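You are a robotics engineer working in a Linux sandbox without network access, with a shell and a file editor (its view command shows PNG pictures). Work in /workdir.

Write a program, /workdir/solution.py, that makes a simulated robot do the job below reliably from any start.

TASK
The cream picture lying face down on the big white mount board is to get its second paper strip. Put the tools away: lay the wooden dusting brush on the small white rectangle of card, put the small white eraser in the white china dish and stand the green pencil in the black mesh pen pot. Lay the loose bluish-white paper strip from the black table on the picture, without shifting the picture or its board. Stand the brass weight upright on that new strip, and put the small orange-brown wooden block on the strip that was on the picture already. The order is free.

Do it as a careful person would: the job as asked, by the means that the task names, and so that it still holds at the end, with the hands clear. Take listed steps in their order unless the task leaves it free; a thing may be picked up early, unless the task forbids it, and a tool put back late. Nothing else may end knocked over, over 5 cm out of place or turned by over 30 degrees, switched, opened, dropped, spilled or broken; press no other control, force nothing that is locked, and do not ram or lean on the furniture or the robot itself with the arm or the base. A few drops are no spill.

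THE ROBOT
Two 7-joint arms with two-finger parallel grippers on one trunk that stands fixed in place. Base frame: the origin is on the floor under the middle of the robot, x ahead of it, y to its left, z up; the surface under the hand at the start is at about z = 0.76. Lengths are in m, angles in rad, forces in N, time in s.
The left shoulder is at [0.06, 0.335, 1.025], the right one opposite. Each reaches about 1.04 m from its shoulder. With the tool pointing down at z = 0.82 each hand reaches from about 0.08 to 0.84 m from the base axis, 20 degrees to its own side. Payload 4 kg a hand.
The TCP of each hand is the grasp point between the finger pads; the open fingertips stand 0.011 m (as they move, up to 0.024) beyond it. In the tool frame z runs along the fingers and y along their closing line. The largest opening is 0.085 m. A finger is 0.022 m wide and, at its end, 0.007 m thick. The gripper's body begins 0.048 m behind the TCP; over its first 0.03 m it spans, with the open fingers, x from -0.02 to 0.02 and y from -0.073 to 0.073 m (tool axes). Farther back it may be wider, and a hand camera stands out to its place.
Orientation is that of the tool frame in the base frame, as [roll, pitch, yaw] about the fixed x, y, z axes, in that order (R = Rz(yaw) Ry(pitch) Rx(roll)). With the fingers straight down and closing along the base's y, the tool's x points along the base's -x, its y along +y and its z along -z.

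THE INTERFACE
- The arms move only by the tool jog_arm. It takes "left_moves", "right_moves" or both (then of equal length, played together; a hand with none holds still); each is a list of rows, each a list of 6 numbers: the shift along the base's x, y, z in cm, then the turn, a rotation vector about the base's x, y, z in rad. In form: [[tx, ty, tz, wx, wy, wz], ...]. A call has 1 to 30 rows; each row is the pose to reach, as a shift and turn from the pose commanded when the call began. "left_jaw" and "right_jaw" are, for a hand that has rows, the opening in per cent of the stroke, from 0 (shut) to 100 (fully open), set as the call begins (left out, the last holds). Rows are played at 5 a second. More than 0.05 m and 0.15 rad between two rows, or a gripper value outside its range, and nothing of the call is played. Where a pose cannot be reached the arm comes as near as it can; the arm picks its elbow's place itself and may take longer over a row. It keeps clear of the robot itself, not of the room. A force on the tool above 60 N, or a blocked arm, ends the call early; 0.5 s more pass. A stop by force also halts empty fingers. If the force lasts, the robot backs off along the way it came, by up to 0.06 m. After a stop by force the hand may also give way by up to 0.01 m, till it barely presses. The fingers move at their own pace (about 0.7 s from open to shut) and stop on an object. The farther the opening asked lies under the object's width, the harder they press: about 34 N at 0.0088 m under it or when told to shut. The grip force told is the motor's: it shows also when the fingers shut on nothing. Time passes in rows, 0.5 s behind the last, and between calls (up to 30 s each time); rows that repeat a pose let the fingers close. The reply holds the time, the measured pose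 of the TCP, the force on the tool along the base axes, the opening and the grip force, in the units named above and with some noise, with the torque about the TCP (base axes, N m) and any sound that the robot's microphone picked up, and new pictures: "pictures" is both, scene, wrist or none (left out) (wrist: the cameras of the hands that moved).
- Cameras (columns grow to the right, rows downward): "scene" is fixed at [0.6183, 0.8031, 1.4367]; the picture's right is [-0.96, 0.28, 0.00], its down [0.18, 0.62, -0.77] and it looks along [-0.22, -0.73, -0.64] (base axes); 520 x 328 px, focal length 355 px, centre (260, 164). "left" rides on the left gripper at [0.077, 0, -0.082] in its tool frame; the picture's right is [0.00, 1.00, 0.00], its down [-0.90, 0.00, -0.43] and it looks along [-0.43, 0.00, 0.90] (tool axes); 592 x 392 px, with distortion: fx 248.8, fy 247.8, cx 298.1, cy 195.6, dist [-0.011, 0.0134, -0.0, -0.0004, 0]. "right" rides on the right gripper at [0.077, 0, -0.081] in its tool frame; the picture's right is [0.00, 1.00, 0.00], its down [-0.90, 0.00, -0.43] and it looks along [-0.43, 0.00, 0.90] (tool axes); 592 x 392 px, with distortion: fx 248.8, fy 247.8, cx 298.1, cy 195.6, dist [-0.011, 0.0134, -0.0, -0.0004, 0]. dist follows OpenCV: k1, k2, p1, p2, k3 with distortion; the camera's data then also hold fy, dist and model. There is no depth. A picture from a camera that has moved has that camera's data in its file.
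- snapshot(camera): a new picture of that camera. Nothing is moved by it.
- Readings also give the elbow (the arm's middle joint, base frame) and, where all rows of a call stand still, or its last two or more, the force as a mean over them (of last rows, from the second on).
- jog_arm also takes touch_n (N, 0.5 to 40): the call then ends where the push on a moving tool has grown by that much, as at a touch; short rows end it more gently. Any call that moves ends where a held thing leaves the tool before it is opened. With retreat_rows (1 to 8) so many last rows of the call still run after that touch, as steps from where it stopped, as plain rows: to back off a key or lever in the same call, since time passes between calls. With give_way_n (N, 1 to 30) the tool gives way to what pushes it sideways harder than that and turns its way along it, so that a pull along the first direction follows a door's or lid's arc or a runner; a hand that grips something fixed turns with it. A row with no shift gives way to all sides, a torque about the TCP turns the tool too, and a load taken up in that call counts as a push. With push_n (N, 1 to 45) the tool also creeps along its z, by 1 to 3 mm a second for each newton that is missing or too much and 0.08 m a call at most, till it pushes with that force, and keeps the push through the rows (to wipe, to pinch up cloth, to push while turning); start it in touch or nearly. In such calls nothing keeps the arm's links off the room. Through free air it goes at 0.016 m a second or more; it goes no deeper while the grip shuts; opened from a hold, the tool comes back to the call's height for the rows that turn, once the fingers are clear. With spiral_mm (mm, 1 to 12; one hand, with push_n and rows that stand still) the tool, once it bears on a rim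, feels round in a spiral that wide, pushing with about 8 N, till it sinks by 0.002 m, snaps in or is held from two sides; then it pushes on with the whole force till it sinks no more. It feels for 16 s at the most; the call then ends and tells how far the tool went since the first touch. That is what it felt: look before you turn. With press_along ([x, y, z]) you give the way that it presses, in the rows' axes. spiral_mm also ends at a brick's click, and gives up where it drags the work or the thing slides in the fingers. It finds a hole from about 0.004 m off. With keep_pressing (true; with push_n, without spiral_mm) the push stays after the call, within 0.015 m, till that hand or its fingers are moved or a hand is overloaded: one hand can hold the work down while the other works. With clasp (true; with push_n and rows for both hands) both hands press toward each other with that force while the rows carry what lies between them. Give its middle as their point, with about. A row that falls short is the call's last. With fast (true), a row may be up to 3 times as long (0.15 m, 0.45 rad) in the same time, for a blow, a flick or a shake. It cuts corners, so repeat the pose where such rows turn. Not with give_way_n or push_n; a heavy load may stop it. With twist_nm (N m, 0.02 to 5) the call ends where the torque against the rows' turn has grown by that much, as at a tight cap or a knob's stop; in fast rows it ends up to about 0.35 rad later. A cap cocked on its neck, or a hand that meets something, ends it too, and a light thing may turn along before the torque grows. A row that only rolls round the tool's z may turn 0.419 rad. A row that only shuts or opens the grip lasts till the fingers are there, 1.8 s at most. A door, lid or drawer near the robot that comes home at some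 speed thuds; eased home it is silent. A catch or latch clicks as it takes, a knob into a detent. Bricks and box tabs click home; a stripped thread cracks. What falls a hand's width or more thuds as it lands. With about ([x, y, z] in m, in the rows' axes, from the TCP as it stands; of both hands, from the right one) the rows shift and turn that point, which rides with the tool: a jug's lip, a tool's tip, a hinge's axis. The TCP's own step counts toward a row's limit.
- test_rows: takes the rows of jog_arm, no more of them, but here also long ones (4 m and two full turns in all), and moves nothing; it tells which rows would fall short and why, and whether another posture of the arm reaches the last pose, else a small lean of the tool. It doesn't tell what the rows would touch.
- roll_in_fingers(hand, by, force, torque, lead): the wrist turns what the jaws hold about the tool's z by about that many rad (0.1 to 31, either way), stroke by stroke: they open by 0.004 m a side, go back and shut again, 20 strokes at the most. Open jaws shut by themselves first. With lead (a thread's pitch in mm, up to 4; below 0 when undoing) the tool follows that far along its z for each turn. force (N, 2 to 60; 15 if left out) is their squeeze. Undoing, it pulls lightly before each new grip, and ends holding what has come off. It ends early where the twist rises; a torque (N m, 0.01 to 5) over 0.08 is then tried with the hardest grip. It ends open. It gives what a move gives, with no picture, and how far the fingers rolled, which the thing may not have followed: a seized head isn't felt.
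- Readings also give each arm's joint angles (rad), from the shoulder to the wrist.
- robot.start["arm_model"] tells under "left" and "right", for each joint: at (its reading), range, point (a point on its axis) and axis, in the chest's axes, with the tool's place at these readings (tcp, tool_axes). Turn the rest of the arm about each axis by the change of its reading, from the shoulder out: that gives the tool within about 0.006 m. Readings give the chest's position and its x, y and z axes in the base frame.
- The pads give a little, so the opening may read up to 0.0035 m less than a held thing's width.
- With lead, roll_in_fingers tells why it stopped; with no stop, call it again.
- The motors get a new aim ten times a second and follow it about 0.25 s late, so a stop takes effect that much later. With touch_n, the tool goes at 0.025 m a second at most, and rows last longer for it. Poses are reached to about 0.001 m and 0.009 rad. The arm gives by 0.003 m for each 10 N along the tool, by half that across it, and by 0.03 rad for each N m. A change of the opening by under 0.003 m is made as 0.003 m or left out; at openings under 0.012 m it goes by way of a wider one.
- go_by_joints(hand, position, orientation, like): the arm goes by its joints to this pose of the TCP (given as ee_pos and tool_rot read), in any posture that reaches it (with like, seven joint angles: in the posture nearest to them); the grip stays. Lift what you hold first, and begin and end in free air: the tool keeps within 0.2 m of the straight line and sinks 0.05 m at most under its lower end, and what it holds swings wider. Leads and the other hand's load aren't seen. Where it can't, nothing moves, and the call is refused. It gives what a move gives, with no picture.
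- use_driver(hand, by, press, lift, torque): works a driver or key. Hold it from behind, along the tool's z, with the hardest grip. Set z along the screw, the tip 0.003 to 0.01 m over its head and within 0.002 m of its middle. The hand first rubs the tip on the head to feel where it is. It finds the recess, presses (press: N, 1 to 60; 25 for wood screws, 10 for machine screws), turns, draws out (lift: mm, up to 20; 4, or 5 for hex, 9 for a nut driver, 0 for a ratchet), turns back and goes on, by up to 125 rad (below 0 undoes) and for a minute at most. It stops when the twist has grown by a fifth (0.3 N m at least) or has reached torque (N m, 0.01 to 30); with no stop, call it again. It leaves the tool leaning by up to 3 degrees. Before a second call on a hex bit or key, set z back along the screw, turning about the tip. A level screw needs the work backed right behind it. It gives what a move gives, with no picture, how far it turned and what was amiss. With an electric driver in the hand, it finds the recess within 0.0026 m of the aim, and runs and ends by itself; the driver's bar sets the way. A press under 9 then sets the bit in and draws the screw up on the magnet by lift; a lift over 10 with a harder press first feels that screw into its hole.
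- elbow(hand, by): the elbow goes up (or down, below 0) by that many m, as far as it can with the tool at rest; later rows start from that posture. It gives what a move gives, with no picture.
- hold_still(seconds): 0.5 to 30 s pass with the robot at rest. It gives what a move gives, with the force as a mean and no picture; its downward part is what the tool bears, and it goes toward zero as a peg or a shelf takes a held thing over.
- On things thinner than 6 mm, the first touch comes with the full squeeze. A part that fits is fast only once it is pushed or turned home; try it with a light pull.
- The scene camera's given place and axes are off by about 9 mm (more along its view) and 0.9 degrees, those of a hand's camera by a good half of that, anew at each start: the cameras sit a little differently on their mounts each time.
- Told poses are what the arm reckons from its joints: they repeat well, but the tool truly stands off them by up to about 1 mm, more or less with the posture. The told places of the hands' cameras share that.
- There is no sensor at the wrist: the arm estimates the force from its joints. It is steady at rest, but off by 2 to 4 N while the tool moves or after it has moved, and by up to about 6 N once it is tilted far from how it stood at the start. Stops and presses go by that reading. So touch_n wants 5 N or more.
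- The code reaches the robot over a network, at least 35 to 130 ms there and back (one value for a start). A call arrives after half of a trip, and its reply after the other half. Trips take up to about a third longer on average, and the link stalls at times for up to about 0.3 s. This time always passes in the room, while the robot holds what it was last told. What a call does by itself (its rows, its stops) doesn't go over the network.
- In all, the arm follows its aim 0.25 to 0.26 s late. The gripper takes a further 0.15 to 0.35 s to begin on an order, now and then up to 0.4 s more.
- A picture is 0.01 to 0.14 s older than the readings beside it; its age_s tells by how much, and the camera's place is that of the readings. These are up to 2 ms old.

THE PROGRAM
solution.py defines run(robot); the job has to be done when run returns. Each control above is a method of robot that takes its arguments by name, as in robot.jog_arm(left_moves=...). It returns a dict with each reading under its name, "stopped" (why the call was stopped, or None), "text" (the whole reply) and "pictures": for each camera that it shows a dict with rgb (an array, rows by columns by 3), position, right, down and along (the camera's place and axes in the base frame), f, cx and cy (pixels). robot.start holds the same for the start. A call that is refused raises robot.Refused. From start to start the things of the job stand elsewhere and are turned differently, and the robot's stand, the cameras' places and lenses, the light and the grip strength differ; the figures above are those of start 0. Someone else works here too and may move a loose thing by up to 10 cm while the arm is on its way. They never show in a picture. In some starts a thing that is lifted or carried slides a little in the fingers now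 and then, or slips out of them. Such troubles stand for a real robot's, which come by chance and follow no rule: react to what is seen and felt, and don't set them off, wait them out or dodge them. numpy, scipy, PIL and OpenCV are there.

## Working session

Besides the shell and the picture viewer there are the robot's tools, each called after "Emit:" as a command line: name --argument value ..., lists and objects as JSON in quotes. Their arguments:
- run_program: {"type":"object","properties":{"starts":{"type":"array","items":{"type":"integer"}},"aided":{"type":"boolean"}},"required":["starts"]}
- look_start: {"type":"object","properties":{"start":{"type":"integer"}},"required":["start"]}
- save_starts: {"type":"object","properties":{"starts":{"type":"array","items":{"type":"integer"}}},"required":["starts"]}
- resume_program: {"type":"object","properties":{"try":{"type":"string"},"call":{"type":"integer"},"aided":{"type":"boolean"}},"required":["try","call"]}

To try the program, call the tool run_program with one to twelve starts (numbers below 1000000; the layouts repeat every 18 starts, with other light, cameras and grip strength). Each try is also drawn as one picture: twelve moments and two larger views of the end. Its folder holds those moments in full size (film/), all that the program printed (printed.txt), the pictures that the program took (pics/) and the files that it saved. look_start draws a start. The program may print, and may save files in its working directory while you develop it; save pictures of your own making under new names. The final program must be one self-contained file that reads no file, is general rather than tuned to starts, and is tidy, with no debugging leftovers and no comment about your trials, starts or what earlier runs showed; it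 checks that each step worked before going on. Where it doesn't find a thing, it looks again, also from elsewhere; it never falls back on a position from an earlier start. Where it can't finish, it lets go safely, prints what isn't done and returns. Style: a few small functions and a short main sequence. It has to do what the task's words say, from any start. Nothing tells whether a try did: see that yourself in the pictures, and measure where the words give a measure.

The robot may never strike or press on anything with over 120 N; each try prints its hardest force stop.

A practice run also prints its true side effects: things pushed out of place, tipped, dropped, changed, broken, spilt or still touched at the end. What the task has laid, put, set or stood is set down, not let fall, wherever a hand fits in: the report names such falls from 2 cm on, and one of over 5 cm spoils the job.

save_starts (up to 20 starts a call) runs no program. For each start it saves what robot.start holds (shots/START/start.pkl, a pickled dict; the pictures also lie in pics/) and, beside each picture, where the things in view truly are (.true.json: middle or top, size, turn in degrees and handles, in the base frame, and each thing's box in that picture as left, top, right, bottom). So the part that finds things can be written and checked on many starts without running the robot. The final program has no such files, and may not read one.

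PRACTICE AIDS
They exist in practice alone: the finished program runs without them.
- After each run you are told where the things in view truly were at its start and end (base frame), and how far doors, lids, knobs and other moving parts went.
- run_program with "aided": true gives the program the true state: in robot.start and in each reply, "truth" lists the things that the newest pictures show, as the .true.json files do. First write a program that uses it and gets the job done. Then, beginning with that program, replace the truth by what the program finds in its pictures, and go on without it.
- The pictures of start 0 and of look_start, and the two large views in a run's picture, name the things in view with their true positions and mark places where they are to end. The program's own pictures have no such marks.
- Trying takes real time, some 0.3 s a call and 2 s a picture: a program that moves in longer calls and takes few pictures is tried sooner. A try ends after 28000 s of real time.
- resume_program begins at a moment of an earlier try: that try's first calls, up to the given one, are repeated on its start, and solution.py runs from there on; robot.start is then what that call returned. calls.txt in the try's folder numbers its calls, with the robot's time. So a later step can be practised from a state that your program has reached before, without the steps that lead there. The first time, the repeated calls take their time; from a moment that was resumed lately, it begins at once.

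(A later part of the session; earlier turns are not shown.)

```bash
cd /workdir && mkdir -p v && cat > lib_dev.py <<'E'
import pickle, json, numpy as np, cv2
def load(i):
    s=pickle.load(open(f'/workdir/shots/{i}/start.pkl','rb'))
    T={}
    for c in ('scene','left','right'):
        for t in json.load(open(f'/workdir/shots/{i}/pics/000_{c}.true.json'))['things']:
            T[t['name']]=t
    return s,T
def save(n,rgb): cv2.imwrite('/workdir/v/'+n, cv2.cvtColor(np.ascontiguousarray(rgb),cv2.COLOR_RGB2BGR))
def up(a,k): return cv2.resize(a,None,fx=k,fy=k,interpolation=cv2.INTER_CUBIC)
E
python3 -c "
from lib_dev import *
s,T=load(0)
for c in ('scene','left','right'): save(c+'0.png',up(s['pictures'][c]['rgb'],2.6))
for i in range(18):
    s,T=load(i)
    print('--',i,s['left_ee_pos'],s['right_ee_pos'],s['pictures']['scene']['position'], s['pictures']['left']['f'],s['pictures']['left']['rgb'].shape, s['chest position'])
    for n,t in T.items():
        if 'button' in n: continue
        if 'corners' in t:
            c=np.array(t['own_corners']); d=c[1]-c[0]; e=c[2]-c[1]
            print('   ',n,t['centre'],'dir %.0f'%np.degrees(np.arctan2(d[1],d[0])),'%.3f %.3f'%(np.linalg.norm(d),np.linalg.norm(e)),'top',t['top_z'], c[:,2])
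        else: print('   ',n,t['centre'],t.get('size'),t.get('yaw'),t.get('foot_top_z'))
"
```

```text
-- 0 [0.4003, 0.2262, 1.1085] [0.4428, -0.123, 1.1216] [0.6183 0.8031 1.4367] 248.8 (392, 592, 3) [-0.0001, 0.0002, 1.0249]
    flat dusting brush [0.308, 0.27, 0.765] [0.175, 0.058, 0.009] 0.0 [0.76, 0.77]
    mount board offcut [0.755, 0.253, 0.761] [0.08, 0.17, 0.001] 163.0 [0.76, 0.761]
    eraser [0.357, 0.175, 0.767] [0.043, 0.017, 0.013] -4.0 [0.76, 0.773]
    white china dish [0.441, -0.295, 0.781] [0.124, 0.121, 0.041] -168.0 [0.76, 0.801]
    green pencil [0.613, 0.406, 0.764] [0.17, 0.008, 0.007] -11.0 [0.76, 0.767]
    pen pot [0.686, 0.048, 0.809] [0.08, 0.08, 0.098] 148.0 [0.76, 0.858]
    paper strip [0.33, -0.18, 0.76] dir -88 0.297 0.046 top 0.762 [0.76  0.76  0.761 0.761]
    watercolour picture [0.375, 0.22, 0.761] dir -88 0.283 0.164 top 0.762 [0.762 0.762 0.762 0.762]
    brass paper weight [0.583, 0.036, 0.782] [0.05, 0.05, 0.044] -160.0 [0.76, 0.804]
    pine offcut [0.645, -0.033, 0.767] [0.075, 0.02, 0.014] -1.0 [0.76, 0.774]
    picture's paper strip [0.432, 0.23, 0.762] dir -88 0.297 0.047 top 0.763 [0.763 0.763 0.762 0.762]
    white mount board [0.376, 0.218, 0.761] [0.365, 0.234, 0.001] -88.0 [0.76, 0.761]
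    filler sheet [0.665, -0.271, 0.785] dir -90 0.310 0.190 top 0.786 [0.785 0.785 0.785 0.785]
    white window mat [0.665, -0.271, 0.784] [0.365, 0.234, 0.001] -90.0 [0.783, 0.785]
-- 1 [0.3698, 0.2733, 1.1337] [0.3714, -0.0615, 1.1615] [0.6882 0.779  1.4282] 248.8 (392, 592, 3) [-0.0001, -0.0, 1.0248]
    flat dusting brush [0.358, 0.32, 0.765] [0.175, 0.058, 0.009] 0.0 [0.76, 0.77]
    mount board offcut [0.716, 0.282, 0.761] [0.08, 0.17, 0.001] -5.0 [0.76, 0.761]
    eraser [0.397, 0.191, 0.767] [0.043, 0.017, 0.013] -162.0 [0.76, 0.773]
    white china dish [0.495, -0.179, 0.781] [0.124, 0.121, 0.041] -16.0 [0.76, 0.801]
    green pencil [0.573, 0.353, 0.764] [0.17, 0.008, 0.007] -80.0 [0.76, 0.767]
    pen pot [0.775, 0.096, 0.809] [0.08, 0.08, 0.098] 51.0 [0.76, 0.858]
    paper strip [0.38, -0.13, 0.76] dir -88 0.297 0.046 top 0.762 [0.76  0.76  0.761 0.761]
    watercolour picture [0.425, 0.27, 0.761] dir -88 0.283 0.164 top 0.762 [0.762 0.762 0.762 0.762]
    brass paper weight [0.473, -0.016, 0.782] [0.05, 0.05, 0.044] 175.0 [0.76, 0.804]
    pine offcut [0.639, 0.03, 0.767] [0.075, 0.02, 0.014] -127.0 [0.76, 0.774]
    picture's paper strip [0.482, 0.28, 0.762] dir -88 0.297 0.047 top 0.763 [0.763 0.763 0.762 0.762]
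    white mount board [0.426, 0.268, 0.761] [0.365, 0.234, 0.001] -88.0 [0.76, 0.761]
-- 2 [0.4238, 0.3408, 1.1222] [0.3762, -0.0127, 1.1165] [ 1.1074 -0.0635  1.6521] 248.8 (392, 592, 3) [-0.0002, -0.0, 1.0247]
    flat dusting brush [0.358, 0.37, 0.765] [0.175, 0.058, 0.009] 0.0 [0.76, 0.77]
    mount board offcut [0.739, 0.444, 0.761] [0.08, 0.17, 0.001] 45.0 [0.76, 0.761]
    eraser [0.373, 0.242, 0.767] [0.043, 0.017, 0.013] 78.0 [0.76, 0.774]
    white china dish [0.505, -0.14, 0.781] [0.124, 0.121, 0.041] -90.0 [0.76, 0.801]
    green pencil [0.621, 0.26, 0.764] [0.17, 0.008, 0.007] 71.0 [0.76, 0.767]
    pen pot [0.788, 0.201, 0.809] [0.08, 0.08, 0.098] -114.0 [0.76, 0.858]
    paper strip [0.38, -0.08, 0.76] dir -88 0.297 0.046 top 0.762 [0.76  0.76  0.761 0.761]
    watercolour picture [0.425, 0.321, 0.761] dir -88 0.283 0.164 top 0.763 [0.762 0.763 0.762 0.762]
    brass paper weight [0.586, 0.082, 0.782] [0.05, 0.05, 0.044] -68.0 [0.76, 0.804]
    pine offcut [0.752, 0.306, 0.767] [0.075, 0.02, 0.014] 36.0 [0.76, 0.774]
    picture's paper strip [0.482, 0.331, 0.762] dir -88 0.297 0.046 top 0.763 [0.763 0.763 0.762 0.762]
    white mount board [0.426, 0.318, 0.761] [0.365, 0.234, 0.001] -88.0 [0.76, 0.761]
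-- 3 [0.4615, 0.2874, 1.1076] [0.4481, -0.1011, 1.1149] [ 0.6628 -0.6211  1.6582] 248.8 (392, 592, 3) [0.0, 0.0, 1.0247]
    flat dusting brush [0.408, 0.27, 0.765] [0.175, 0.058, 0.009] 0.0 [0.76, 0.77]
    mount board offcut [0.771, 0.345, 0.761] [0.08, 0.17, 0.001] 5.0 [0.76, 0.761]
    eraser [0.431, 0.185, 0.767] [0.043, 0.017, 0.013] 133.0 [0.76, 0.773]
    white china dish [0.53, -0.291, 0.781] [0.124, 0.121, 0.041] -1.0 [0.76, 0.801]
    green pencil [0.739, 0.112, 0.764] [0.17, 0.008, 0.007] 86.0 [0.76, 0.767]
    pen pot [0.857, 0.113, 0.809] [0.08, 0.08, 0.098] 160.0 [0.76, 0.858]
    paper strip [0.43, -0.18, 0.76] dir -88 0.297 0.046 top 0.762 [0.76  0.76  0.761 0.761]
    watercolour picture [0.475, 0.22, 0.761] dir -88 0.283 0.164 top 0.762 [0.762 0.762 0.762 0.762]
    brass paper weight [0.535, -0.02, 0.782] [0.05, 0.05, 0.044] -54.0 [0.76, 0.804]
    pine offcut [0.667, 0.217, 0.767] [0.075, 0.02, 0.014] -117.0 [0.76, 0.774]
    picture's paper strip [0.532, 0.23, 0.762] dir -88 0.297 0.046 top 0.763 [0.763 0.763 0.762 0.762]
    white mount board [0.476, 0.218, 0.761] [0.365, 0.234, 0.001] -88.0 [0.76, 0.761]
    third length of tape [0.514, 0.542, 0.775] dir -20 0.032 0.029 top 0.79 [0.761 0.761 0.79  0.79 ]
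    opened tape roll [0.521, 0.564, 0.775] [0.05, 0.05, 0.03] -90.0 [0.76, 0.79]
    fourth length of tape [0.499, 0.568, 0.775] dir -102 0.033 0.029 top 0.79 [0.761 0.761 0.79  0.79 ]
-- 4 [0.4083, 0.212, 1.0968] [0.4504, -0.0921, 1.0827] [ 0.9117 -0.615   1.6352] 248.8 (392, 592, 3) [0.0, -0.0, 1.0247]
    flat dusting brush [0.308, 0.27, 0.765] [0.175, 0.058, 0.009] 0.0 [0.76, 0.77]
    mount board offcut [0.775, 0.299, 0.761] [0.08, 0.17, 0.001] 149.0 [0.76, 0.761]
    eraser [0.328, 0.205, 0.767] [0.043, 0.017, 0.013] 57.0 [0.76, 0.774]
    white china dish [0.4, -0.419, 0.781] [0.124, 0.121, 0.041] 97.0 [0.76, 0.801]
    green pencil [0.572, 0.24, 0.764] [0.17, 0.008, 0.007] 108.0 [0.76, 0.767]
    pen pot [0.711, 0.067, 0.809] [0.08, 0.08, 0.098] -81.0 [0.76, 0.858]
    paper strip [0.33, -0.18, 0.76] dir -88 0.297 0.046 top 0.762 [0.76  0.76  0.761 0.761]
    watercolour picture [0.375, 0.221, 0.761] dir -88 0.283 0.164 top 0.762 [0.762 0.762 0.762 0.762]
    brass paper weight [0.432, -0.129, 0.782] [0.05, 0.05, 0.044] 2.0 [0.76, 0.804]
    pine offcut [0.594, -0.012, 0.767] [0.075, 0.02, 0.014] -87.0 [0.76, 0.774]
    picture's paper strip [0.432, 0.231, 0.762] dir -88 0.297 0.046 top 0.763 [0.763 0.763 0.762 0.762]
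    white mount board [0.376, 0.218, 0.761] [0.365, 0.234, 0.001] -88.0 [0.76, 0.761]
    filler sheet [0.665, -0.271, 0.785] dir -90 0.310 0.190 top 0.786 [0.785 0.785 0.785 0.785]
    white window mat [0.665, -0.271, 0.784] [0.365, 0.234, 0.001] -90.0 [0.783, 0.785]
-- 5 [0.4213, 0.3424, 1.1371] [0.4524, -0.0802, 1.0736] [0.9447 0.6999 1.5482] 248.8 (392, 592, 3) [0.0, -0.0, 1.0246]
    flat dusting brush [0.358, 0.32, 0.765] [0.175, 0.058, 0.009] 0.0 [0.76, 0.77]
    mount board offcut [0.835, 0.363, 0.761] [0.08, 0.17, 0.001] 174.0 [0.76, 0.761]
    eraser [0.382, 0.189, 0.767] [0.043, 0.017, 0.013] 80.0 [0.76, 0.773]
    white china dish [0.491, -0.23, 0.781] [0.124, 0.121, 0.041] 79.0 [0.76, 0.801]
    green pencil [0.646, 0.337, 0.764] [0.17, 0.008, 0.007] 71.0 [0.76, 0.767]
    pen pot [0.755, 0.217, 0.809] [0.08, 0.08, 0.098] -142.0 [0.76, 0.858]
    paper strip [0.38, -0.13, 0.76] dir -88 0.297 0.046 top 0.762 [0.76  0.76  0.761 0.761]
    watercolour picture [0.425, 0.27, 0.761] dir -88 0.283 0.164 top 0.762 [0.762 0.762 0.762 0.762]
    brass paper weight [0.536, -0.082, 0.782] [0.05, 0.05, 0.044] -98.0 [0.76, 0.804]
    pine offcut [0.627, 0.11, 0.767] [0.075, 0.02, 0.014] -2.0 [0.76, 0.774]
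    picture's paper strip [0.482, 0.28, 0.762] dir -88 0.297 0.047 top 0.763 [0.763 0.763 0.762 0.762]
    white mount board [0.426, 0.268, 0.761] [0.365, 0.234, 0.001] -88.0 [0.76, 0.761]
    filler sheet [0.715, -0.221, 0.785] dir -90 0.310 0.190 top 0.786 [0.785 0.785 0.785 0.785]
    white window mat [0.715, -0.221, 0.784] [0.365, 0.234, 0.001] -90.0 [0.783, 0.785]
-- 6 [0.4234, 0.1786, 1.0817] [0.3403, -0.1601, 1.1653] [ 1.2961 -0.1887  1.469 ] 248.8 (392, 592, 3) [-0.0001, 0.0001, 1.0249]
    flat dusting brush [0.308, 0.22, 0.765] [0.175, 0.058, 0.009] 0.0 [0.76, 0.77]
    mount board offcut [0.754, 0.301, 0.761] [0.08, 0.17, 0.001] -124.0 [0.76, 0.761]
    eraser [0.326, 0.086, 0.767] [0.043, 0.017, 0.013] -142.0 [0.76, 0.774]
    white china dish [0.397, -0.459, 0.781] [0.124, 0.121, 0.041] -175.0 [0.76, 0.801]
    green pencil [0.581, 0.281, 0.764] [0.17, 0.008, 0.007] -79.0 [0.76, 0.767]
    pen pot [0.731, 0.031, 0.809] [0.08, 0.08, 0.098] -120.0 [0.76, 0.858]
    paper strip [0.33, -0.23, 0.76] dir -88 0.297 0.046 top 0.762 [0.76  0.76  0.761 0.761]
    watercolour picture [0.375, 0.17, 0.761] dir -88 0.283 0.164 top 0.763 [0.762 0.762 0.762 0.762]
    brass paper weight [0.439, -0.179, 0.782] [0.05, 0.05, 0.044] 59.0 [0.76, 0.804]
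    pine offcut [0.568, 0.079, 0.767] [0.075, 0.02, 0.014] 172.0 [0.76, 0.774]
    picture's paper strip [0.432, 0.18, 0.762] dir -88 0.297 0.046 top 0.763 [0.763 0.763 0.762 0.762]
    white mount board [0.376, 0.168, 0.761] [0.365, 0.234, 0.001] -88.0 [0.76, 0.761]
    aluminium ruler [0.572, 0.433, 0.764] [0.042, 0.45, 0.009] -88.0 [0.76, 0.769]
    third length of tape [0.414, 0.492, 0.775] dir -20 0.032 0.029 top 0.79 [0.761 0.761 0.79  0.79 ]
    second length of tape [0.442, 0.504, 0.775] dir 67 0.036 0.029 top 0.79 [0.761 0.761 0.79  0.79 ]
-- 7 [0.3585, 0.2882, 1.1569] [0.3753, -0.0245, 1.0491] [ 1.4982 -0.3758  1.5863] 248.8 (392, 592, 3) [0.0, 0.0, 1.0249]
    flat dusting brush [0.358, 0.37, 0.765] [0.175, 0.058, 0.009] 0.0 [0.76, 0.77]
    mount board offcut [0.684, 0.457, 0.761] [0.08, 0.17, 0.001] 120.0 [0.76, 0.761]
    eraser [0.415, 0.25, 0.767] [0.043, 0.017, 0.013] 48.0 [0.76, 0.773]
    white china dish [0.496, -0.165, 0.781] [0.124, 0.121, 0.041] 9.0 [0.76, 0.801]
    green pencil [0.704, 0.281, 0.764] [0.17, 0.008, 0.007] -5.0 [0.76, 0.767]
    pen pot [0.82, 0.165, 0.809] [0.08, 0.08, 0.098] 106.0 [0.76, 0.858]
    paper strip [0.38, -0.08, 0.76] dir -88 0.297 0.046 top 0.762 [0.76  0.76  0.761 0.761]
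    watercolour picture [0.425, 0.32, 0.761] dir -88 0.283 0.164 top 0.762 [0.762 0.762 0.762 0.762]
    brass paper weight [0.489, 0.025, 0.782] [0.05, 0.05, 0.044] -74.0 [0.76, 0.804]
    pine offcut [0.599, 0.095, 0.767] [0.075, 0.02, 0.014] -53.0 [0.76, 0.774]
    picture's paper strip [0.482, 0.33, 0.762] dir -88 0.297 0.047 top 0.763 [0.763 0.763 0.762 0.762]
    white mount board [0.426, 0.318, 0.761] [0.365, 0.234, 0.001] -88.0 [0.76, 0.761]
-- 8 [0.4389, 0.3217, 1.1027] [0.3693, -0.0742, 1.1368] [ 1.115  -0.2229  1.7359] 248.8 (392, 592, 3) [-0.0, 0.0001, 1.0247]
    flat dusting brush [0.408, 0.27, 0.765] [0.175, 0.058, 0.009] 0.0 [0.76, 0.77]
    mount board offcut [0.873, 0.267, 0.761] [0.08, 0.17, 0.001] -174.0 [0.76, 0.761]
    eraser [0.453, 0.168, 0.767] [0.043, 0.017, 0.013] 5.0 [0.76, 0.773]
    white china dish [0.534, -0.204, 0.781] [0.124, 0.121, 0.041] -85.0 [0.76, 0.801]
    green pencil [0.78, 0.384, 0.764] [0.17, 0.008, 0.007] -176.0 [0.76, 0.767]
    pen pot [0.844, 0.068, 0.809] [0.08, 0.08, 0.098] -56.0 [0.76, 0.858]
    paper strip [0.43, -0.18, 0.76] dir -88 0.297 0.046 top 0.762 [0.76  0.76  0.761 0.761]
    watercolour picture [0.475, 0.22, 0.761] dir -88 0.283 0.164 top 0.762 [0.762 0.762 0.762 0.762]
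    brass paper weight [0.638, 0.085, 0.782] [0.05, 0.05, 0.044] 79.0 [0.76, 0.804]
    pine offcut [0.637, 0.199, 0.767] [0.075, 0.02, 0.014] -37.0 [0.76, 0.774]
    picture's paper strip [0.532, 0.23, 0.762] dir -88 0.297 0.047 top 0.763 [0.763 0.763 0.762 0.762]
    white mount board [0.476, 0.218, 0.761] [0.365, 0.234, 0.001] -88.0 [0.76, 0.761]
    third length of tape [0.514, 0.542, 0.775] dir -20 0.032 0.029 top 0.79 [0.761 0.761 0.79  0.79 ]
    fourth length of tape [0.499, 0.568, 0.775] dir -102 0.033 0.029 top 0.79 [0.761 0.761 0.79  0.79 ]
    second length of tape [0.542, 0.554, 0.775] dir 67 0.036 0.029 top 0.79 [0.761 0.761 0.79  0.79 ]
    opened tape roll [0.521, 0.564, 0.775] [0.05, 0.05, 0.03] -90.0 [0.76, 0.79]
-- 9 [0.4025, 0.2218, 1.0915] [0.4377, -0.1404, 1.1265] [ 1.1201 -0.6502  1.4391] 248.8 (392, 592, 3) [0.0001, 0.0002, 1.0249]
    flat dusting brush [0.308, 0.27, 0.765] [0.175, 0.058, 0.009] 0.0 [0.76, 0.77]
    mount board offcut [0.764, 0.229, 0.761] [0.08, 0.17, 0.001] 61.0 [0.76, 0.761]
    eraser [0.348, 0.174, 0.767] [0.043, 0.017, 0.013] 56.0 [0.76, 0.773]
    white china dish [0.363, -0.47, 0.781] [0.124, 0.121, 0.041] 96.0 [0.76, 0.801]
    green pencil [0.634, 0.39, 0.764] [0.17, 0.008, 0.007] -5.0 [0.76, 0.767]
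    pen pot [0.723, 0.018, 0.809] [0.08, 0.08, 0.098] 134.0 [0.76, 0.858]
    paper strip [0.33, -0.18, 0.76] dir -88 0.297 0.046 top 0.762 [0.76  0.76  0.761 0.761]
    watercolour picture [0.375, 0.22, 0.761] dir -88 0.283 0.164 top 0.762 [0.762 0.762 0.762 0.762]
    brass paper weight [0.609, 0.096, 0.782] [0.05, 0.05, 0.044] 39.0 [0.76, 0.804]
    pine offcut [0.4, -0.02, 0.767] [0.075, 0.02, 0.014] -94.0 [0.76, 0.774]
    picture's paper strip [0.432, 0.23, 0.762] dir -88 0.297 0.047 top 0.763 [0.763 0.763 0.762 0.762]
    white mount board [0.376, 0.218, 0.761] [0.365, 0.234, 0.001] -88.0 [0.76, 0.761]
    filler sheet [0.665, -0.271, 0.785] dir -90 0.310 0.190 top 0.786 [0.785 0.785 0.785 0.785]
    white window mat [0.665, -0.271, 0.784] [0.365, 0.234, 0.001] -90.0 [0.783, 0.785]
-- 10 [0.3859, 0.4941, 1.1462] [0.3738, 0.0413, 1.0493] [0.5213 0.9677 1.429 ] 248.8 (392, 592, 3) [-0.0, -0.0, 1.0248]
    flat dusting brush [0.308, 0.42, 0.765] [0.175, 0.058, 0.009] 0.0 [0.76, 0.77]
    mount board offcut [0.784, 0.44, 0.761] [0.08, 0.17, 0.001] -21.0 [0.76, 0.761]
    eraser [0.358, 0.32, 0.767] [0.043, 0.017, 0.013] -100.0 [0.76, 0.773]
    white china dish [0.445, -0.148, 0.781] [0.124, 0.121, 0.041] 74.0 [0.76, 0.801]
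    green pencil [0.601, 0.539, 0.764] [0.17, 0.008, 0.007] 173.0 [0.76, 0.767]
    pen pot [0.73, 0.243, 0.809] [0.08, 0.08, 0.098] 100.0 [0.76, 0.858]
    paper strip [0.33, -0.03, 0.76] dir -88 0.297 0.046 top 0.762 [0.76  0.76  0.761 0.761]
    watercolour picture [0.375, 0.37, 0.761] dir -88 0.283 0.164 top 0.762 [0.762 0.762 0.762 0.762]
    brass paper weight [0.416, 0.041, 0.782] [0.05, 0.05, 0.044] -161.0 [0.76, 0.804]
    pine offcut [0.565, 0.315, 0.767] [0.075, 0.02, 0.014] 80.0 [0.76, 0.774]
    picture's paper strip [0.432, 0.38, 0.762] dir -88 0.297 0.047 top 0.763 [0.763 0.763 0.762 0.762]
    white mount board [0.376, 0.368, 0.761] [0.365, 0.234, 0.001] -88.0 [0.76, 0.761]
    third length of tape [0.414, 0.692, 0.775] dir -20 0.033 0.029 top 0.79 [0.761 0.761 0.79  0.79 ]
    filler sheet [0.665, -0.121, 0.785] dir -90 0.310 0.190 top 0.786 [0.785 0.785 0.785 0.785]
-- 11 [0.4513, 0.3026, 1.0788] [0.424, -0.1779, 1.0738] [1.305  0.3783 1.9633] 248.8 (392, 592, 3) [0.0001, 0.0001, 1.0246]
    flat dusting brush [0.408, 0.22, 0.765] [0.175, 0.058, 0.009] 0.0 [0.76, 0.77]
    mount board offcut [0.874, 0.273, 0.761] [0.08, 0.17, 0.001] -30.0 [0.76, 0.761]
    eraser [0.462, 0.141, 0.767] [0.043, 0.017, 0.013] -106.0 [0.76, 0.773]
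    white china dish [0.54, -0.24, 0.781] [0.124, 0.121, 0.041] 104.0 [0.76, 0.801]
    green pencil [0.688, 0.231, 0.764] [0.17, 0.008, 0.007] 1.0 [0.76, 0.767]
    pen pot [0.813, 0.035, 0.809] [0.08, 0.08, 0.098] 114.0 [0.76, 0.858]
    paper strip [0.43, -0.23, 0.76] dir -88 0.297 0.046 top 0.762 [0.76  0.76  0.761 0.761]
    watercolour picture [0.475, 0.17, 0.761] dir -88 0.283 0.164 top 0.762 [0.762 0.762 0.762 0.762]
    brass paper weight [0.684, 0.127, 0.782] [0.05, 0.05, 0.044] 33.0 [0.76, 0.804]
    pine offcut [0.665, -0.003, 0.767] [0.075, 0.02, 0.014] -140.0 [0.76, 0.774]
    picture's paper strip [0.532, 0.18, 0.762] dir -88 0.297 0.046 top 0.763 [0.763 0.763 0.762 0.762]
    white mount board [0.476, 0.168, 0.761] [0.365, 0.234, 0.001] -88.0 [0.76, 0.761]
    third length of tape [0.514, 0.492, 0.775] dir -20 0.032 0.029 top 0.79 [0.761 0.761 0.79  0.79 ]
    fourth length of tape [0.499, 0.518, 0.775] dir -102 0.033 0.029 top 0.79 [0.761 0.761 0.79  0.79 ]
    second length of tape [0.542, 0.504, 0.775] dir 67 0.036 0.029 top 0.79 [0.761 0.761 0.79  0.79 ]
    opened tape roll [0.521, 0.514, 0.775] [0.05, 0.05, 0.03] -90.0 [0.76, 0.79]
-- 12 [0.4136, 0.3524, 1.1385] [0.372, -0.0522, 1.1699] [1.0316 0.0056 1.7301] 248.8 (392, 592, 3) [0.0, -0.0001, 1.0248]
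    flat dusting brush [0.308, 0.32, 0.765] [0.175, 0.058, 0.009] 0.0 [0.76, 0.77]
    mount board offcut [0.655, 0.326, 0.761] [0.08, 0.17, 0.001] 99.0 [0.76, 0.761]
    eraser [0.345, 0.238, 0.767] [0.043, 0.017, 0.013] -109.0 [0.76, 0.773]
    white china dish [0.443, -0.252, 0.781] [0.124, 0.121, 0.041] 3.0 [0.76, 0.801]
    green pencil [0.688, 0.452, 0.764] [0.17, 0.008, 0.007] -159.0 [0.76, 0.767]
    pen pot [0.78, 0.081, 0.809] [0.08, 0.08, 0.098] 88.0 [0.76, 0.858]
    paper strip [0.33, -0.13, 0.76] dir -88 0.297 0.046 top 0.762 [0.76  0.76  0.761 0.761]
    watercolour picture [0.375, 0.271, 0.761] dir -88 0.283 0.164 top 0.762 [0.762 0.762 0.762 0.762]
    brass paper weight [0.412, 0.046, 0.782] [0.05, 0.05, 0.044] -167.0 [0.76, 0.804]
    pine offcut [0.616, 0.186, 0.767] [0.075, 0.02, 0.014] 87.0 [0.76, 0.774]
    picture's paper strip [0.432, 0.281, 0.762] dir -88 0.297 0.046 top 0.763 [0.763 0.763 0.762 0.762]
    white mount board [0.376, 0.268, 0.761] [0.365, 0.234, 0.001] -88.0 [0.76, 0.761]
    third length of tape [0.414, 0.592, 0.775] dir -20 0.033 0.029 top 0.79 [0.761 0.761 0.79  0.79 ]
    second length of tape [0.442, 0.604, 0.775] dir 67 0.036 0.029 top 0.79 [0.761 0.761 0.79  0.79 ]
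    opened tape roll [0.421, 0.614, 0.775] [0.05, 0.05, 0.03] -90.0 [0.76, 0.79]
    aluminium ruler [0.572, 0.533, 0.764] [0.042, 0.45, 0.009] -88.0 [0.76, 0.769]
-- 13 [0.3951, 0.2349, 1.1431] [0.374, -0.0393, 1.125] [ 1.0777 -0.2189  1.716 ] 248.8 (392, 592, 3) [-0.0001, -0.0, 1.0248]
    flat dusting brush [0.308, 0.32, 0.765] [0.175, 0.058, 0.009] 0.0 [0.76, 0.77]
    mount board offcut [0.642, 0.267, 0.761] [0.08, 0.17, 0.001] 100.0 [0.76, 0.761]
    eraser [0.37, 0.195, 0.767] [0.043, 0.017, 0.013] 98.0 [0.76, 0.773]
    white china dish [0.278, -0.365, 0.781] [0.124, 0.121, 0.041] 5.0 [0.76, 0.801]
    green pencil [0.768, 0.415, 0.764] [0.17, 0.008, 0.007] -147.0 [0.76, 0.767]
    pen pot [0.768, 0.121, 0.809] [0.08, 0.08, 0.098] -60.0 [0.76, 0.858]
    paper strip [0.33, -0.13, 0.76] dir -88 0.297 0.046 top 0.762 [0.76  0.76  0.761 0.761]
    watercolour picture [0.375, 0.27, 0.761] dir -88 0.283 0.164 top 0.762 [0.762 0.762 0.762 0.762]
    brass paper weight [0.476, -0.042, 0.782] [0.05, 0.05, 0.044] 104.0 [0.76, 0.804]
    pine offcut [0.501, 0.028, 0.767] [0.075, 0.02, 0.014] 1.0 [0.76, 0.774]
    picture's paper strip [0.432, 0.28, 0.762] dir -88 0.297 0.047 top 0.763 [0.763 0.763 0.762 0.762]
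    white mount board [0.376, 0.268, 0.761] [0.365, 0.234, 0.001] -88.0 [0.76, 0.761]
-- 14 [0.4443, 0.4434, 1.0979] [0.3741, 0.0384, 1.0491] [ 1.0554 -0.4306  1.4154] 248.8 (392, 592, 3) [0.0, -0.0, 1.0247]
    flat dusting brush [0.358, 0.42, 0.765] [0.175, 0.058, 0.009] 0.0 [0.76, 0.77]
    mount board offcut [0.828, 0.417, 0.761] [0.08, 0.17, 0.001] -155.0 [0.76, 0.761]
    eraser [0.386, 0.277, 0.767] [0.043, 0.017, 0.013] -68.0 [0.76, 0.773]
    white china dish [0.481, -0.173, 0.781] [0.124, 0.121, 0.041] -91.0 [0.76, 0.801]
    green pencil [0.598, 0.495, 0.764] [0.17, 0.008, 0.007] -112.0 [0.76, 0.767]
    pen pot [0.827, 0.241, 0.809] [0.08, 0.08, 0.098] -170.0 [0.76, 0.858]
    paper strip [0.38, -0.03, 0.76] dir -88 0.297 0.046 top 0.762 [0.76  0.76  0.761 0.761]
    watercolour picture [0.425, 0.371, 0.761] dir -88 0.283 0.164 top 0.762 [0.762 0.762 0.762 0.762]
    brass paper weight [0.521, 0.111, 0.782] [0.05, 0.05, 0.044] 84.0 [0.76, 0.804]
    pine offcut [0.667, 0.333, 0.767] [0.075, 0.02, 0.014] 103.0 [0.76, 0.774]
    picture's paper strip [0.482, 0.381, 0.762] dir -88 0.297 0.046 top 0.763 [0.763 0.763 0.762 0.762]
    white mount board [0.426, 0.368, 0.761] [0.365, 0.234, 0.001] -88.0 [0.76, 0.761]
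    third length of tape [0.464, 0.692, 0.775] dir -20 0.033 0.029 top 0.79 [0.761 0.761 0.79  0.79 ]
    second length of tape [0.492, 0.704, 0.775] dir 67 0.036 0.029 top 0.79 [0.761 0.761 0.79  0.79 ]
-- 15 [0.3882, 0.2468, 1.1643] [0.3751, -0.0212, 1.0892] [0.6344 0.7972 1.5747] 248.8 (392, 592, 3) [0.0001, 0.0002, 1.0247]
    flat dusting brush [0.358, 0.32, 0.765] [0.175, 0.058, 0.009] 0.0 [0.76, 0.77]
    mount board offcut [0.816, 0.329, 0.761] [0.08, 0.17, 0.001] -74.0 [0.76, 0.761]
    eraser [0.425, 0.256, 0.767] [0.043, 0.017, 0.013] 179.0 [0.76, 0.773]
    white china dish [0.48, -0.198, 0.781] [0.124, 0.121, 0.041] 172.0 [0.76, 0.801]
    green pencil [0.728, 0.45, 0.764] [0.17, 0.008, 0.007] 5.0 [0.76, 0.767]
    pen pot [0.835, 0.094, 0.809] [0.08, 0.08, 0.098] 150.0 [0.76, 0.858]
    paper strip [0.38, -0.13, 0.76] dir -88 0.297 0.046 top 0.762 [0.76  0.76  0.761 0.761]
    watercolour picture [0.425, 0.27, 0.761] dir -88 0.283 0.164 top 0.762 [0.762 0.762 0.762 0.762]
    brass paper weight [0.586, 0.063, 0.782] [0.05, 0.05, 0.044] 124.0 [0.76, 0.804]
    pine offcut [0.745, 0.176, 0.767] [0.075, 0.02, 0.014] 75.0 [0.76, 0.774]
    picture's paper strip [0.482, 0.28, 0.762] dir -88 0.297 0.047 top 0.763 [0.763 0.763 0.762 0.762]
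    white mount board [0.426, 0.268, 0.761] [0.365, 0.234, 0.001] -88.0 [0.76, 0.761]
-- 16 [0.4585, 0.2932, 1.0768] [0.3619, -0.103, 1.1544] [ 1.1296 -0.5194  1.6486] 248.8 (392, 592, 3) [-0.0001, -0.0002, 1.0247]
    flat dusting brush [0.408, 0.27, 0.765] [0.175, 0.058, 0.009] 0.0 [0.76, 0.77]
    mount board offcut [0.892, 0.322, 0.761] [0.08, 0.17, 0.001] 52.0 [0.76, 0.761]
    eraser [0.432, 0.107, 0.767] [0.043, 0.017, 0.013] -3.0 [0.76, 0.774]
    white china dish [0.478, -0.421, 0.781] [0.124, 0.121, 0.041] 134.0 [0.76, 0.801]
    green pencil [0.806, 0.2, 0.764] [0.17, 0.008, 0.007] -166.0 [0.76, 0.767]
    pen pot [0.841, 0.081, 0.809] [0.08, 0.08, 0.098] 53.0 [0.76, 0.858]
    paper strip [0.43, -0.18, 0.76] dir -88 0.297 0.046 top 0.762 [0.76  0.76  0.761 0.761]
    watercolour picture [0.475, 0.22, 0.761] dir -88 0.283 0.164 top 0.763 [0.762 0.763 0.762 0.762]
    brass paper weight [0.737, 0.113, 0.782] [0.05, 0.05, 0.044] -69.0 [0.76, 0.804]
    pine offcut [0.674, 0.311, 0.767] [0.075, 0.02, 0.014] -130.0 [0.76, 0.774]
    picture's paper strip [0.532, 0.23, 0.762] dir -88 0.297 0.047 top 0.763 [0.763 0.763 0.762 0.762]
    white mount board [0.476, 0.218, 0.761] [0.365, 0.234, 0.001] -88.0 [0.76, 0.761]
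    third length of tape [0.514, 0.542, 0.775] dir -20 0.032 0.029 top 0.79 [0.761 0.761 0.79  0.79 ]
    second length of tape [0.542, 0.554, 0.775] dir 67 0.036 0.029 top 0.79 [0.761 0.761 0.79  0.79 ]
    opened tape roll [0.521, 0.564, 0.775] [0.05, 0.05, 0.03] -90.0 [0.76, 0.79]
    fourth length of tape [0.499, 0.568, 0.775] dir -102 0.033 0.029 top 0.79 [0.761 0.761 0.79  0.79 ]
-- 17 [0.3572, 0.2896, 1.163] [0.4505, -0.0936, 1.079] [1.1111 0.6222 1.5051] 248.8 (392, 592, 3) [-0.0001, -0.0002, 1.0247]
    flat dusting brush [0.458, 0.37, 0.765] [0.175, 0.058, 0.009] 0.0 [0.76, 0.77]
    mount board offcut [0.901, 0.322, 0.761] [0.08, 0.17, 0.001] 115.0 [0.76, 0.761]
    eraser [0.484, 0.299, 0.767] [0.043, 0.017, 0.013] -143.0 [0.76, 0.773]
    white china dish [0.594, -0.251, 0.781] [0.124, 0.121, 0.041] -165.0 [0.76, 0.801]
    green pencil [0.687, 0.413, 0.764] [0.17, 0.008, 0.007] 78.0 [0.76, 0.767]
    pen pot [0.769, 0.118, 0.809] [0.08, 0.08, 0.098] 60.0 [0.76, 0.858]
    paper strip [0.48, -0.08, 0.76] dir -88 0.297 0.046 top 0.762 [0.76  0.76  0.761 0.761]
    watercolour picture [0.525, 0.32, 0.761] dir -88 0.283 0.164 top 0.762 [0.762 0.762 0.762 0.762]
    brass paper weight [0.638, -0.014, 0.782] [0.05, 0.05, 0.044] 7.0 [0.76, 0.804]
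    pine offcut [0.554, 0.08, 0.767] [0.075, 0.02, 0.014] 132.0 [0.76, 0.774]
    picture's paper strip [0.582, 0.33, 0.762] dir -88 0.297 0.047 top 0.763 [0.763 0.763 0.762 0.762]
    white mount board [0.526, 0.318, 0.761] [0.365, 0.234, 0.001] -88.0 [0.76, 0.761]
```

View /workdir/v/scene0.png

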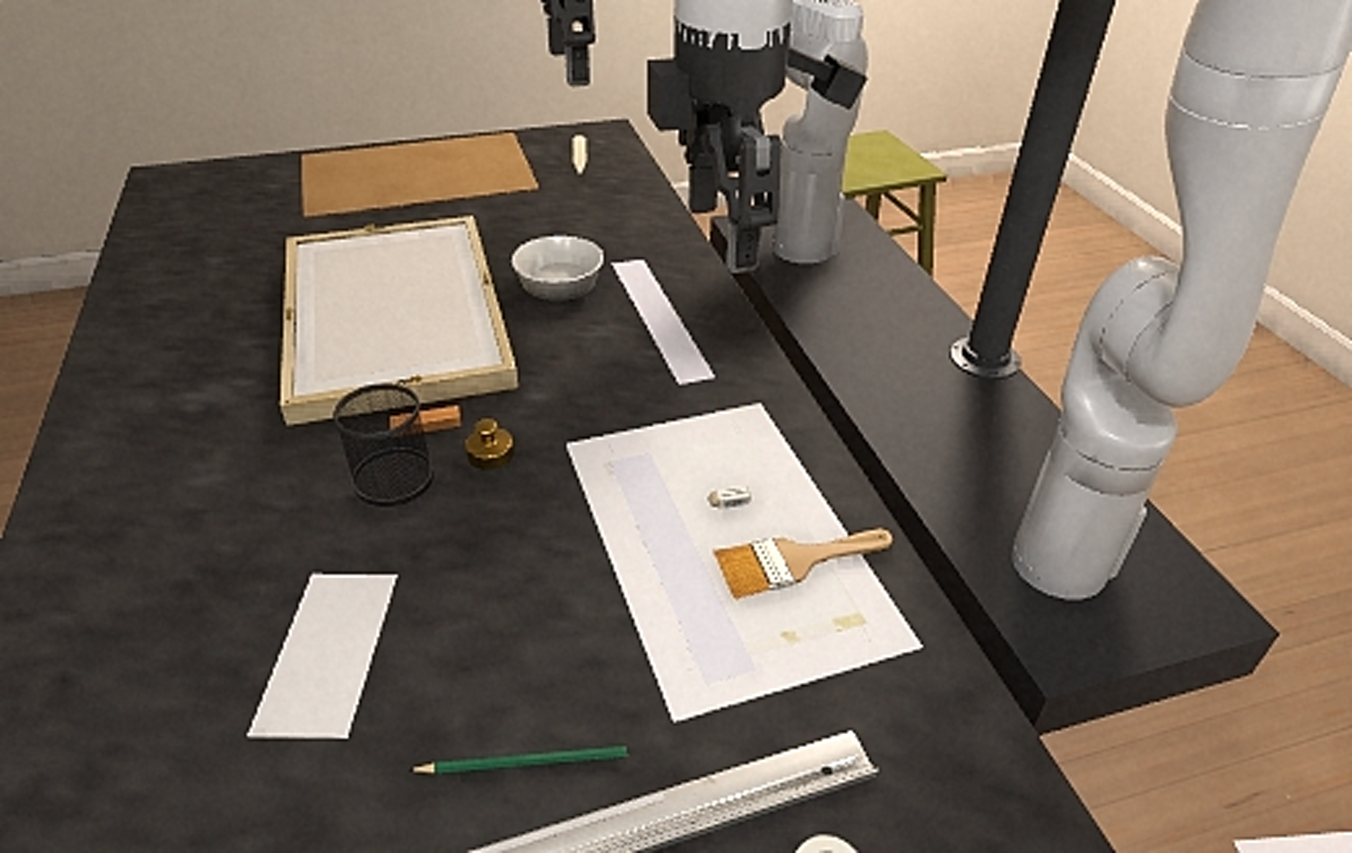

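View /workdir/v/left0.png

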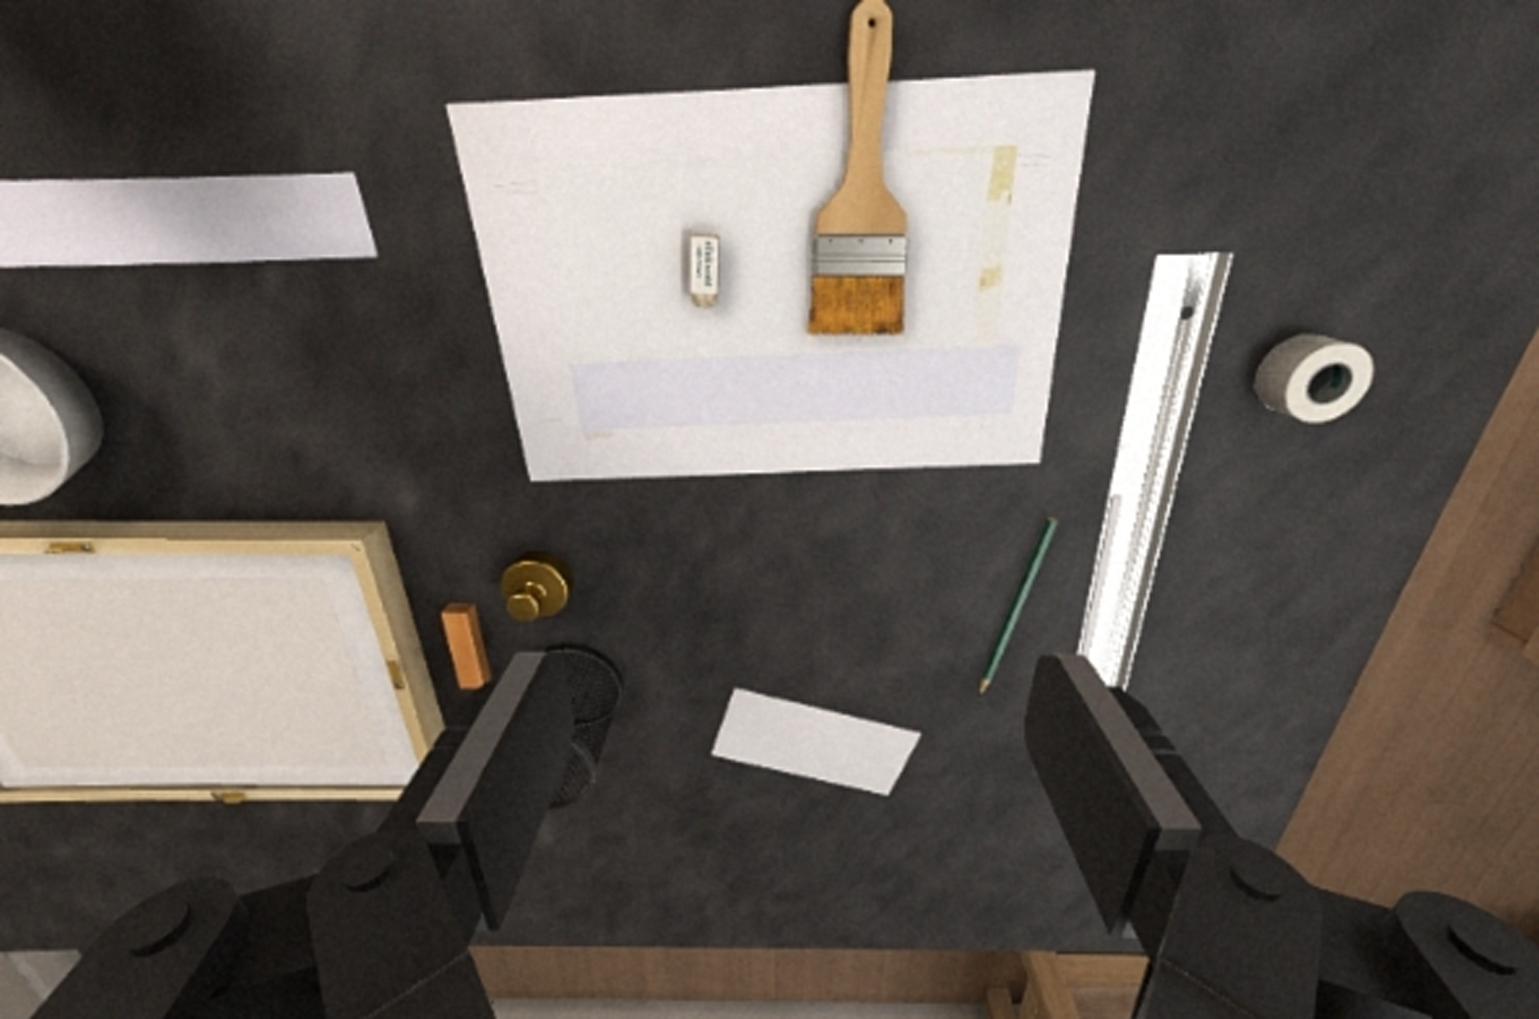

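View /workdir/v/right0.png

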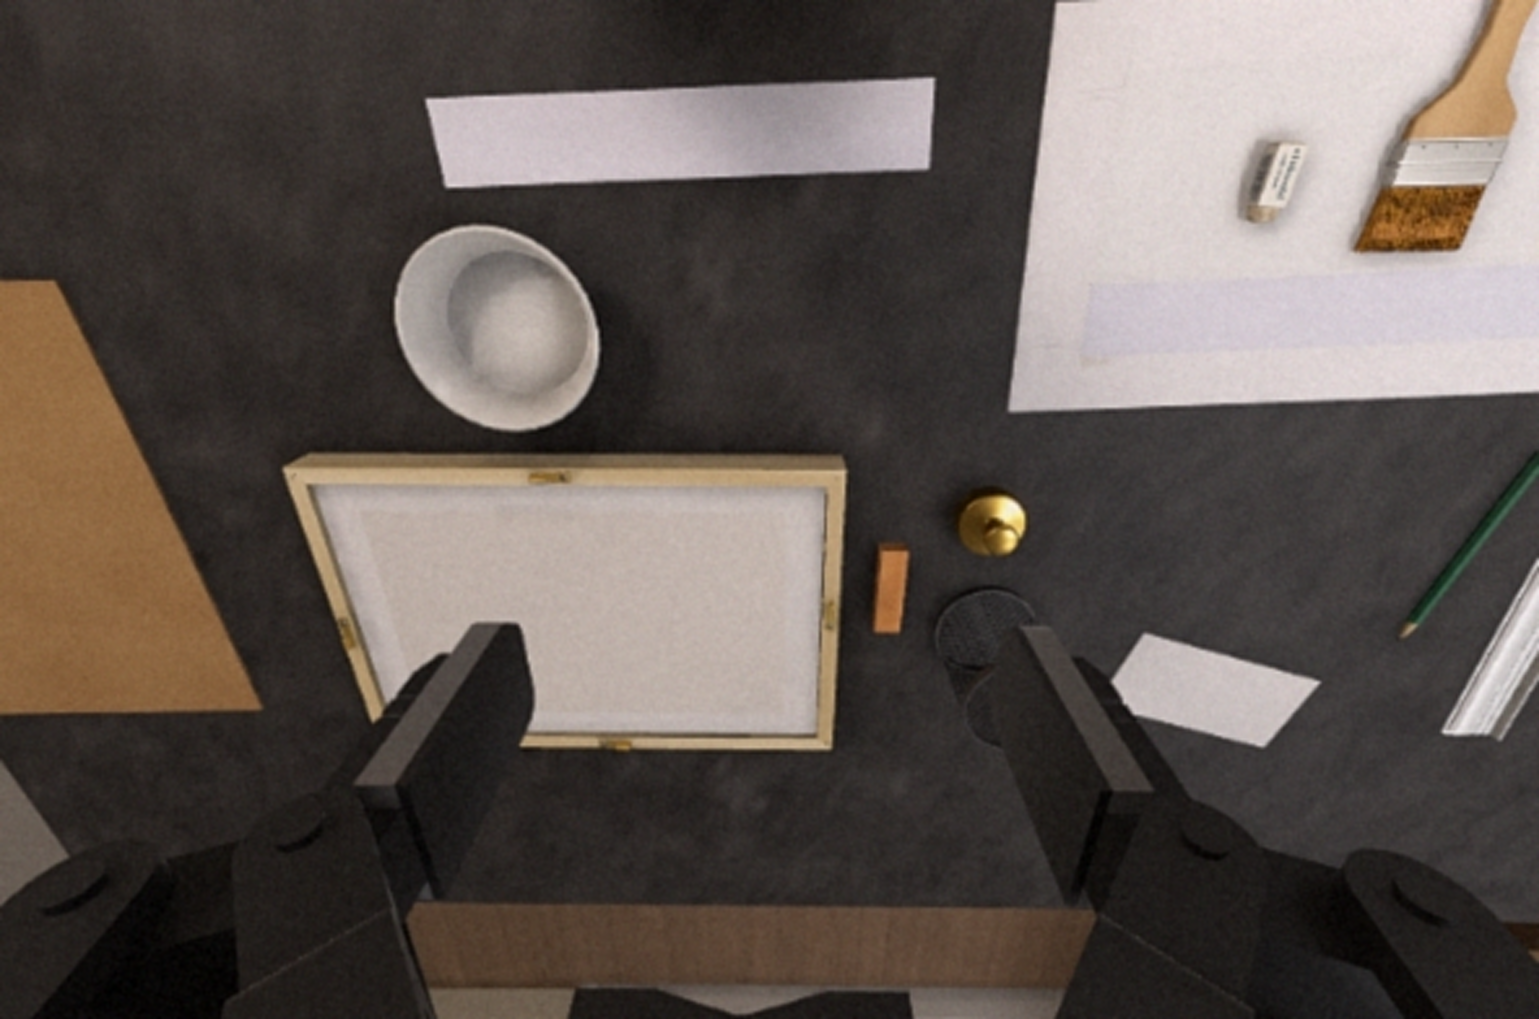

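```bash
cd /workdir && python3 -c "
from lib_dev import *
ims=[load(i)[0]['pictures']['scene']['rgb'] for i in range(18)]
for k in range(2):
    save(f'sc{k}.png',np.vstack([np.hstack(ims[k*9+r*3:k*9+r*3+3]) for r in range(3)]))
"
```

```text
(no output)
```

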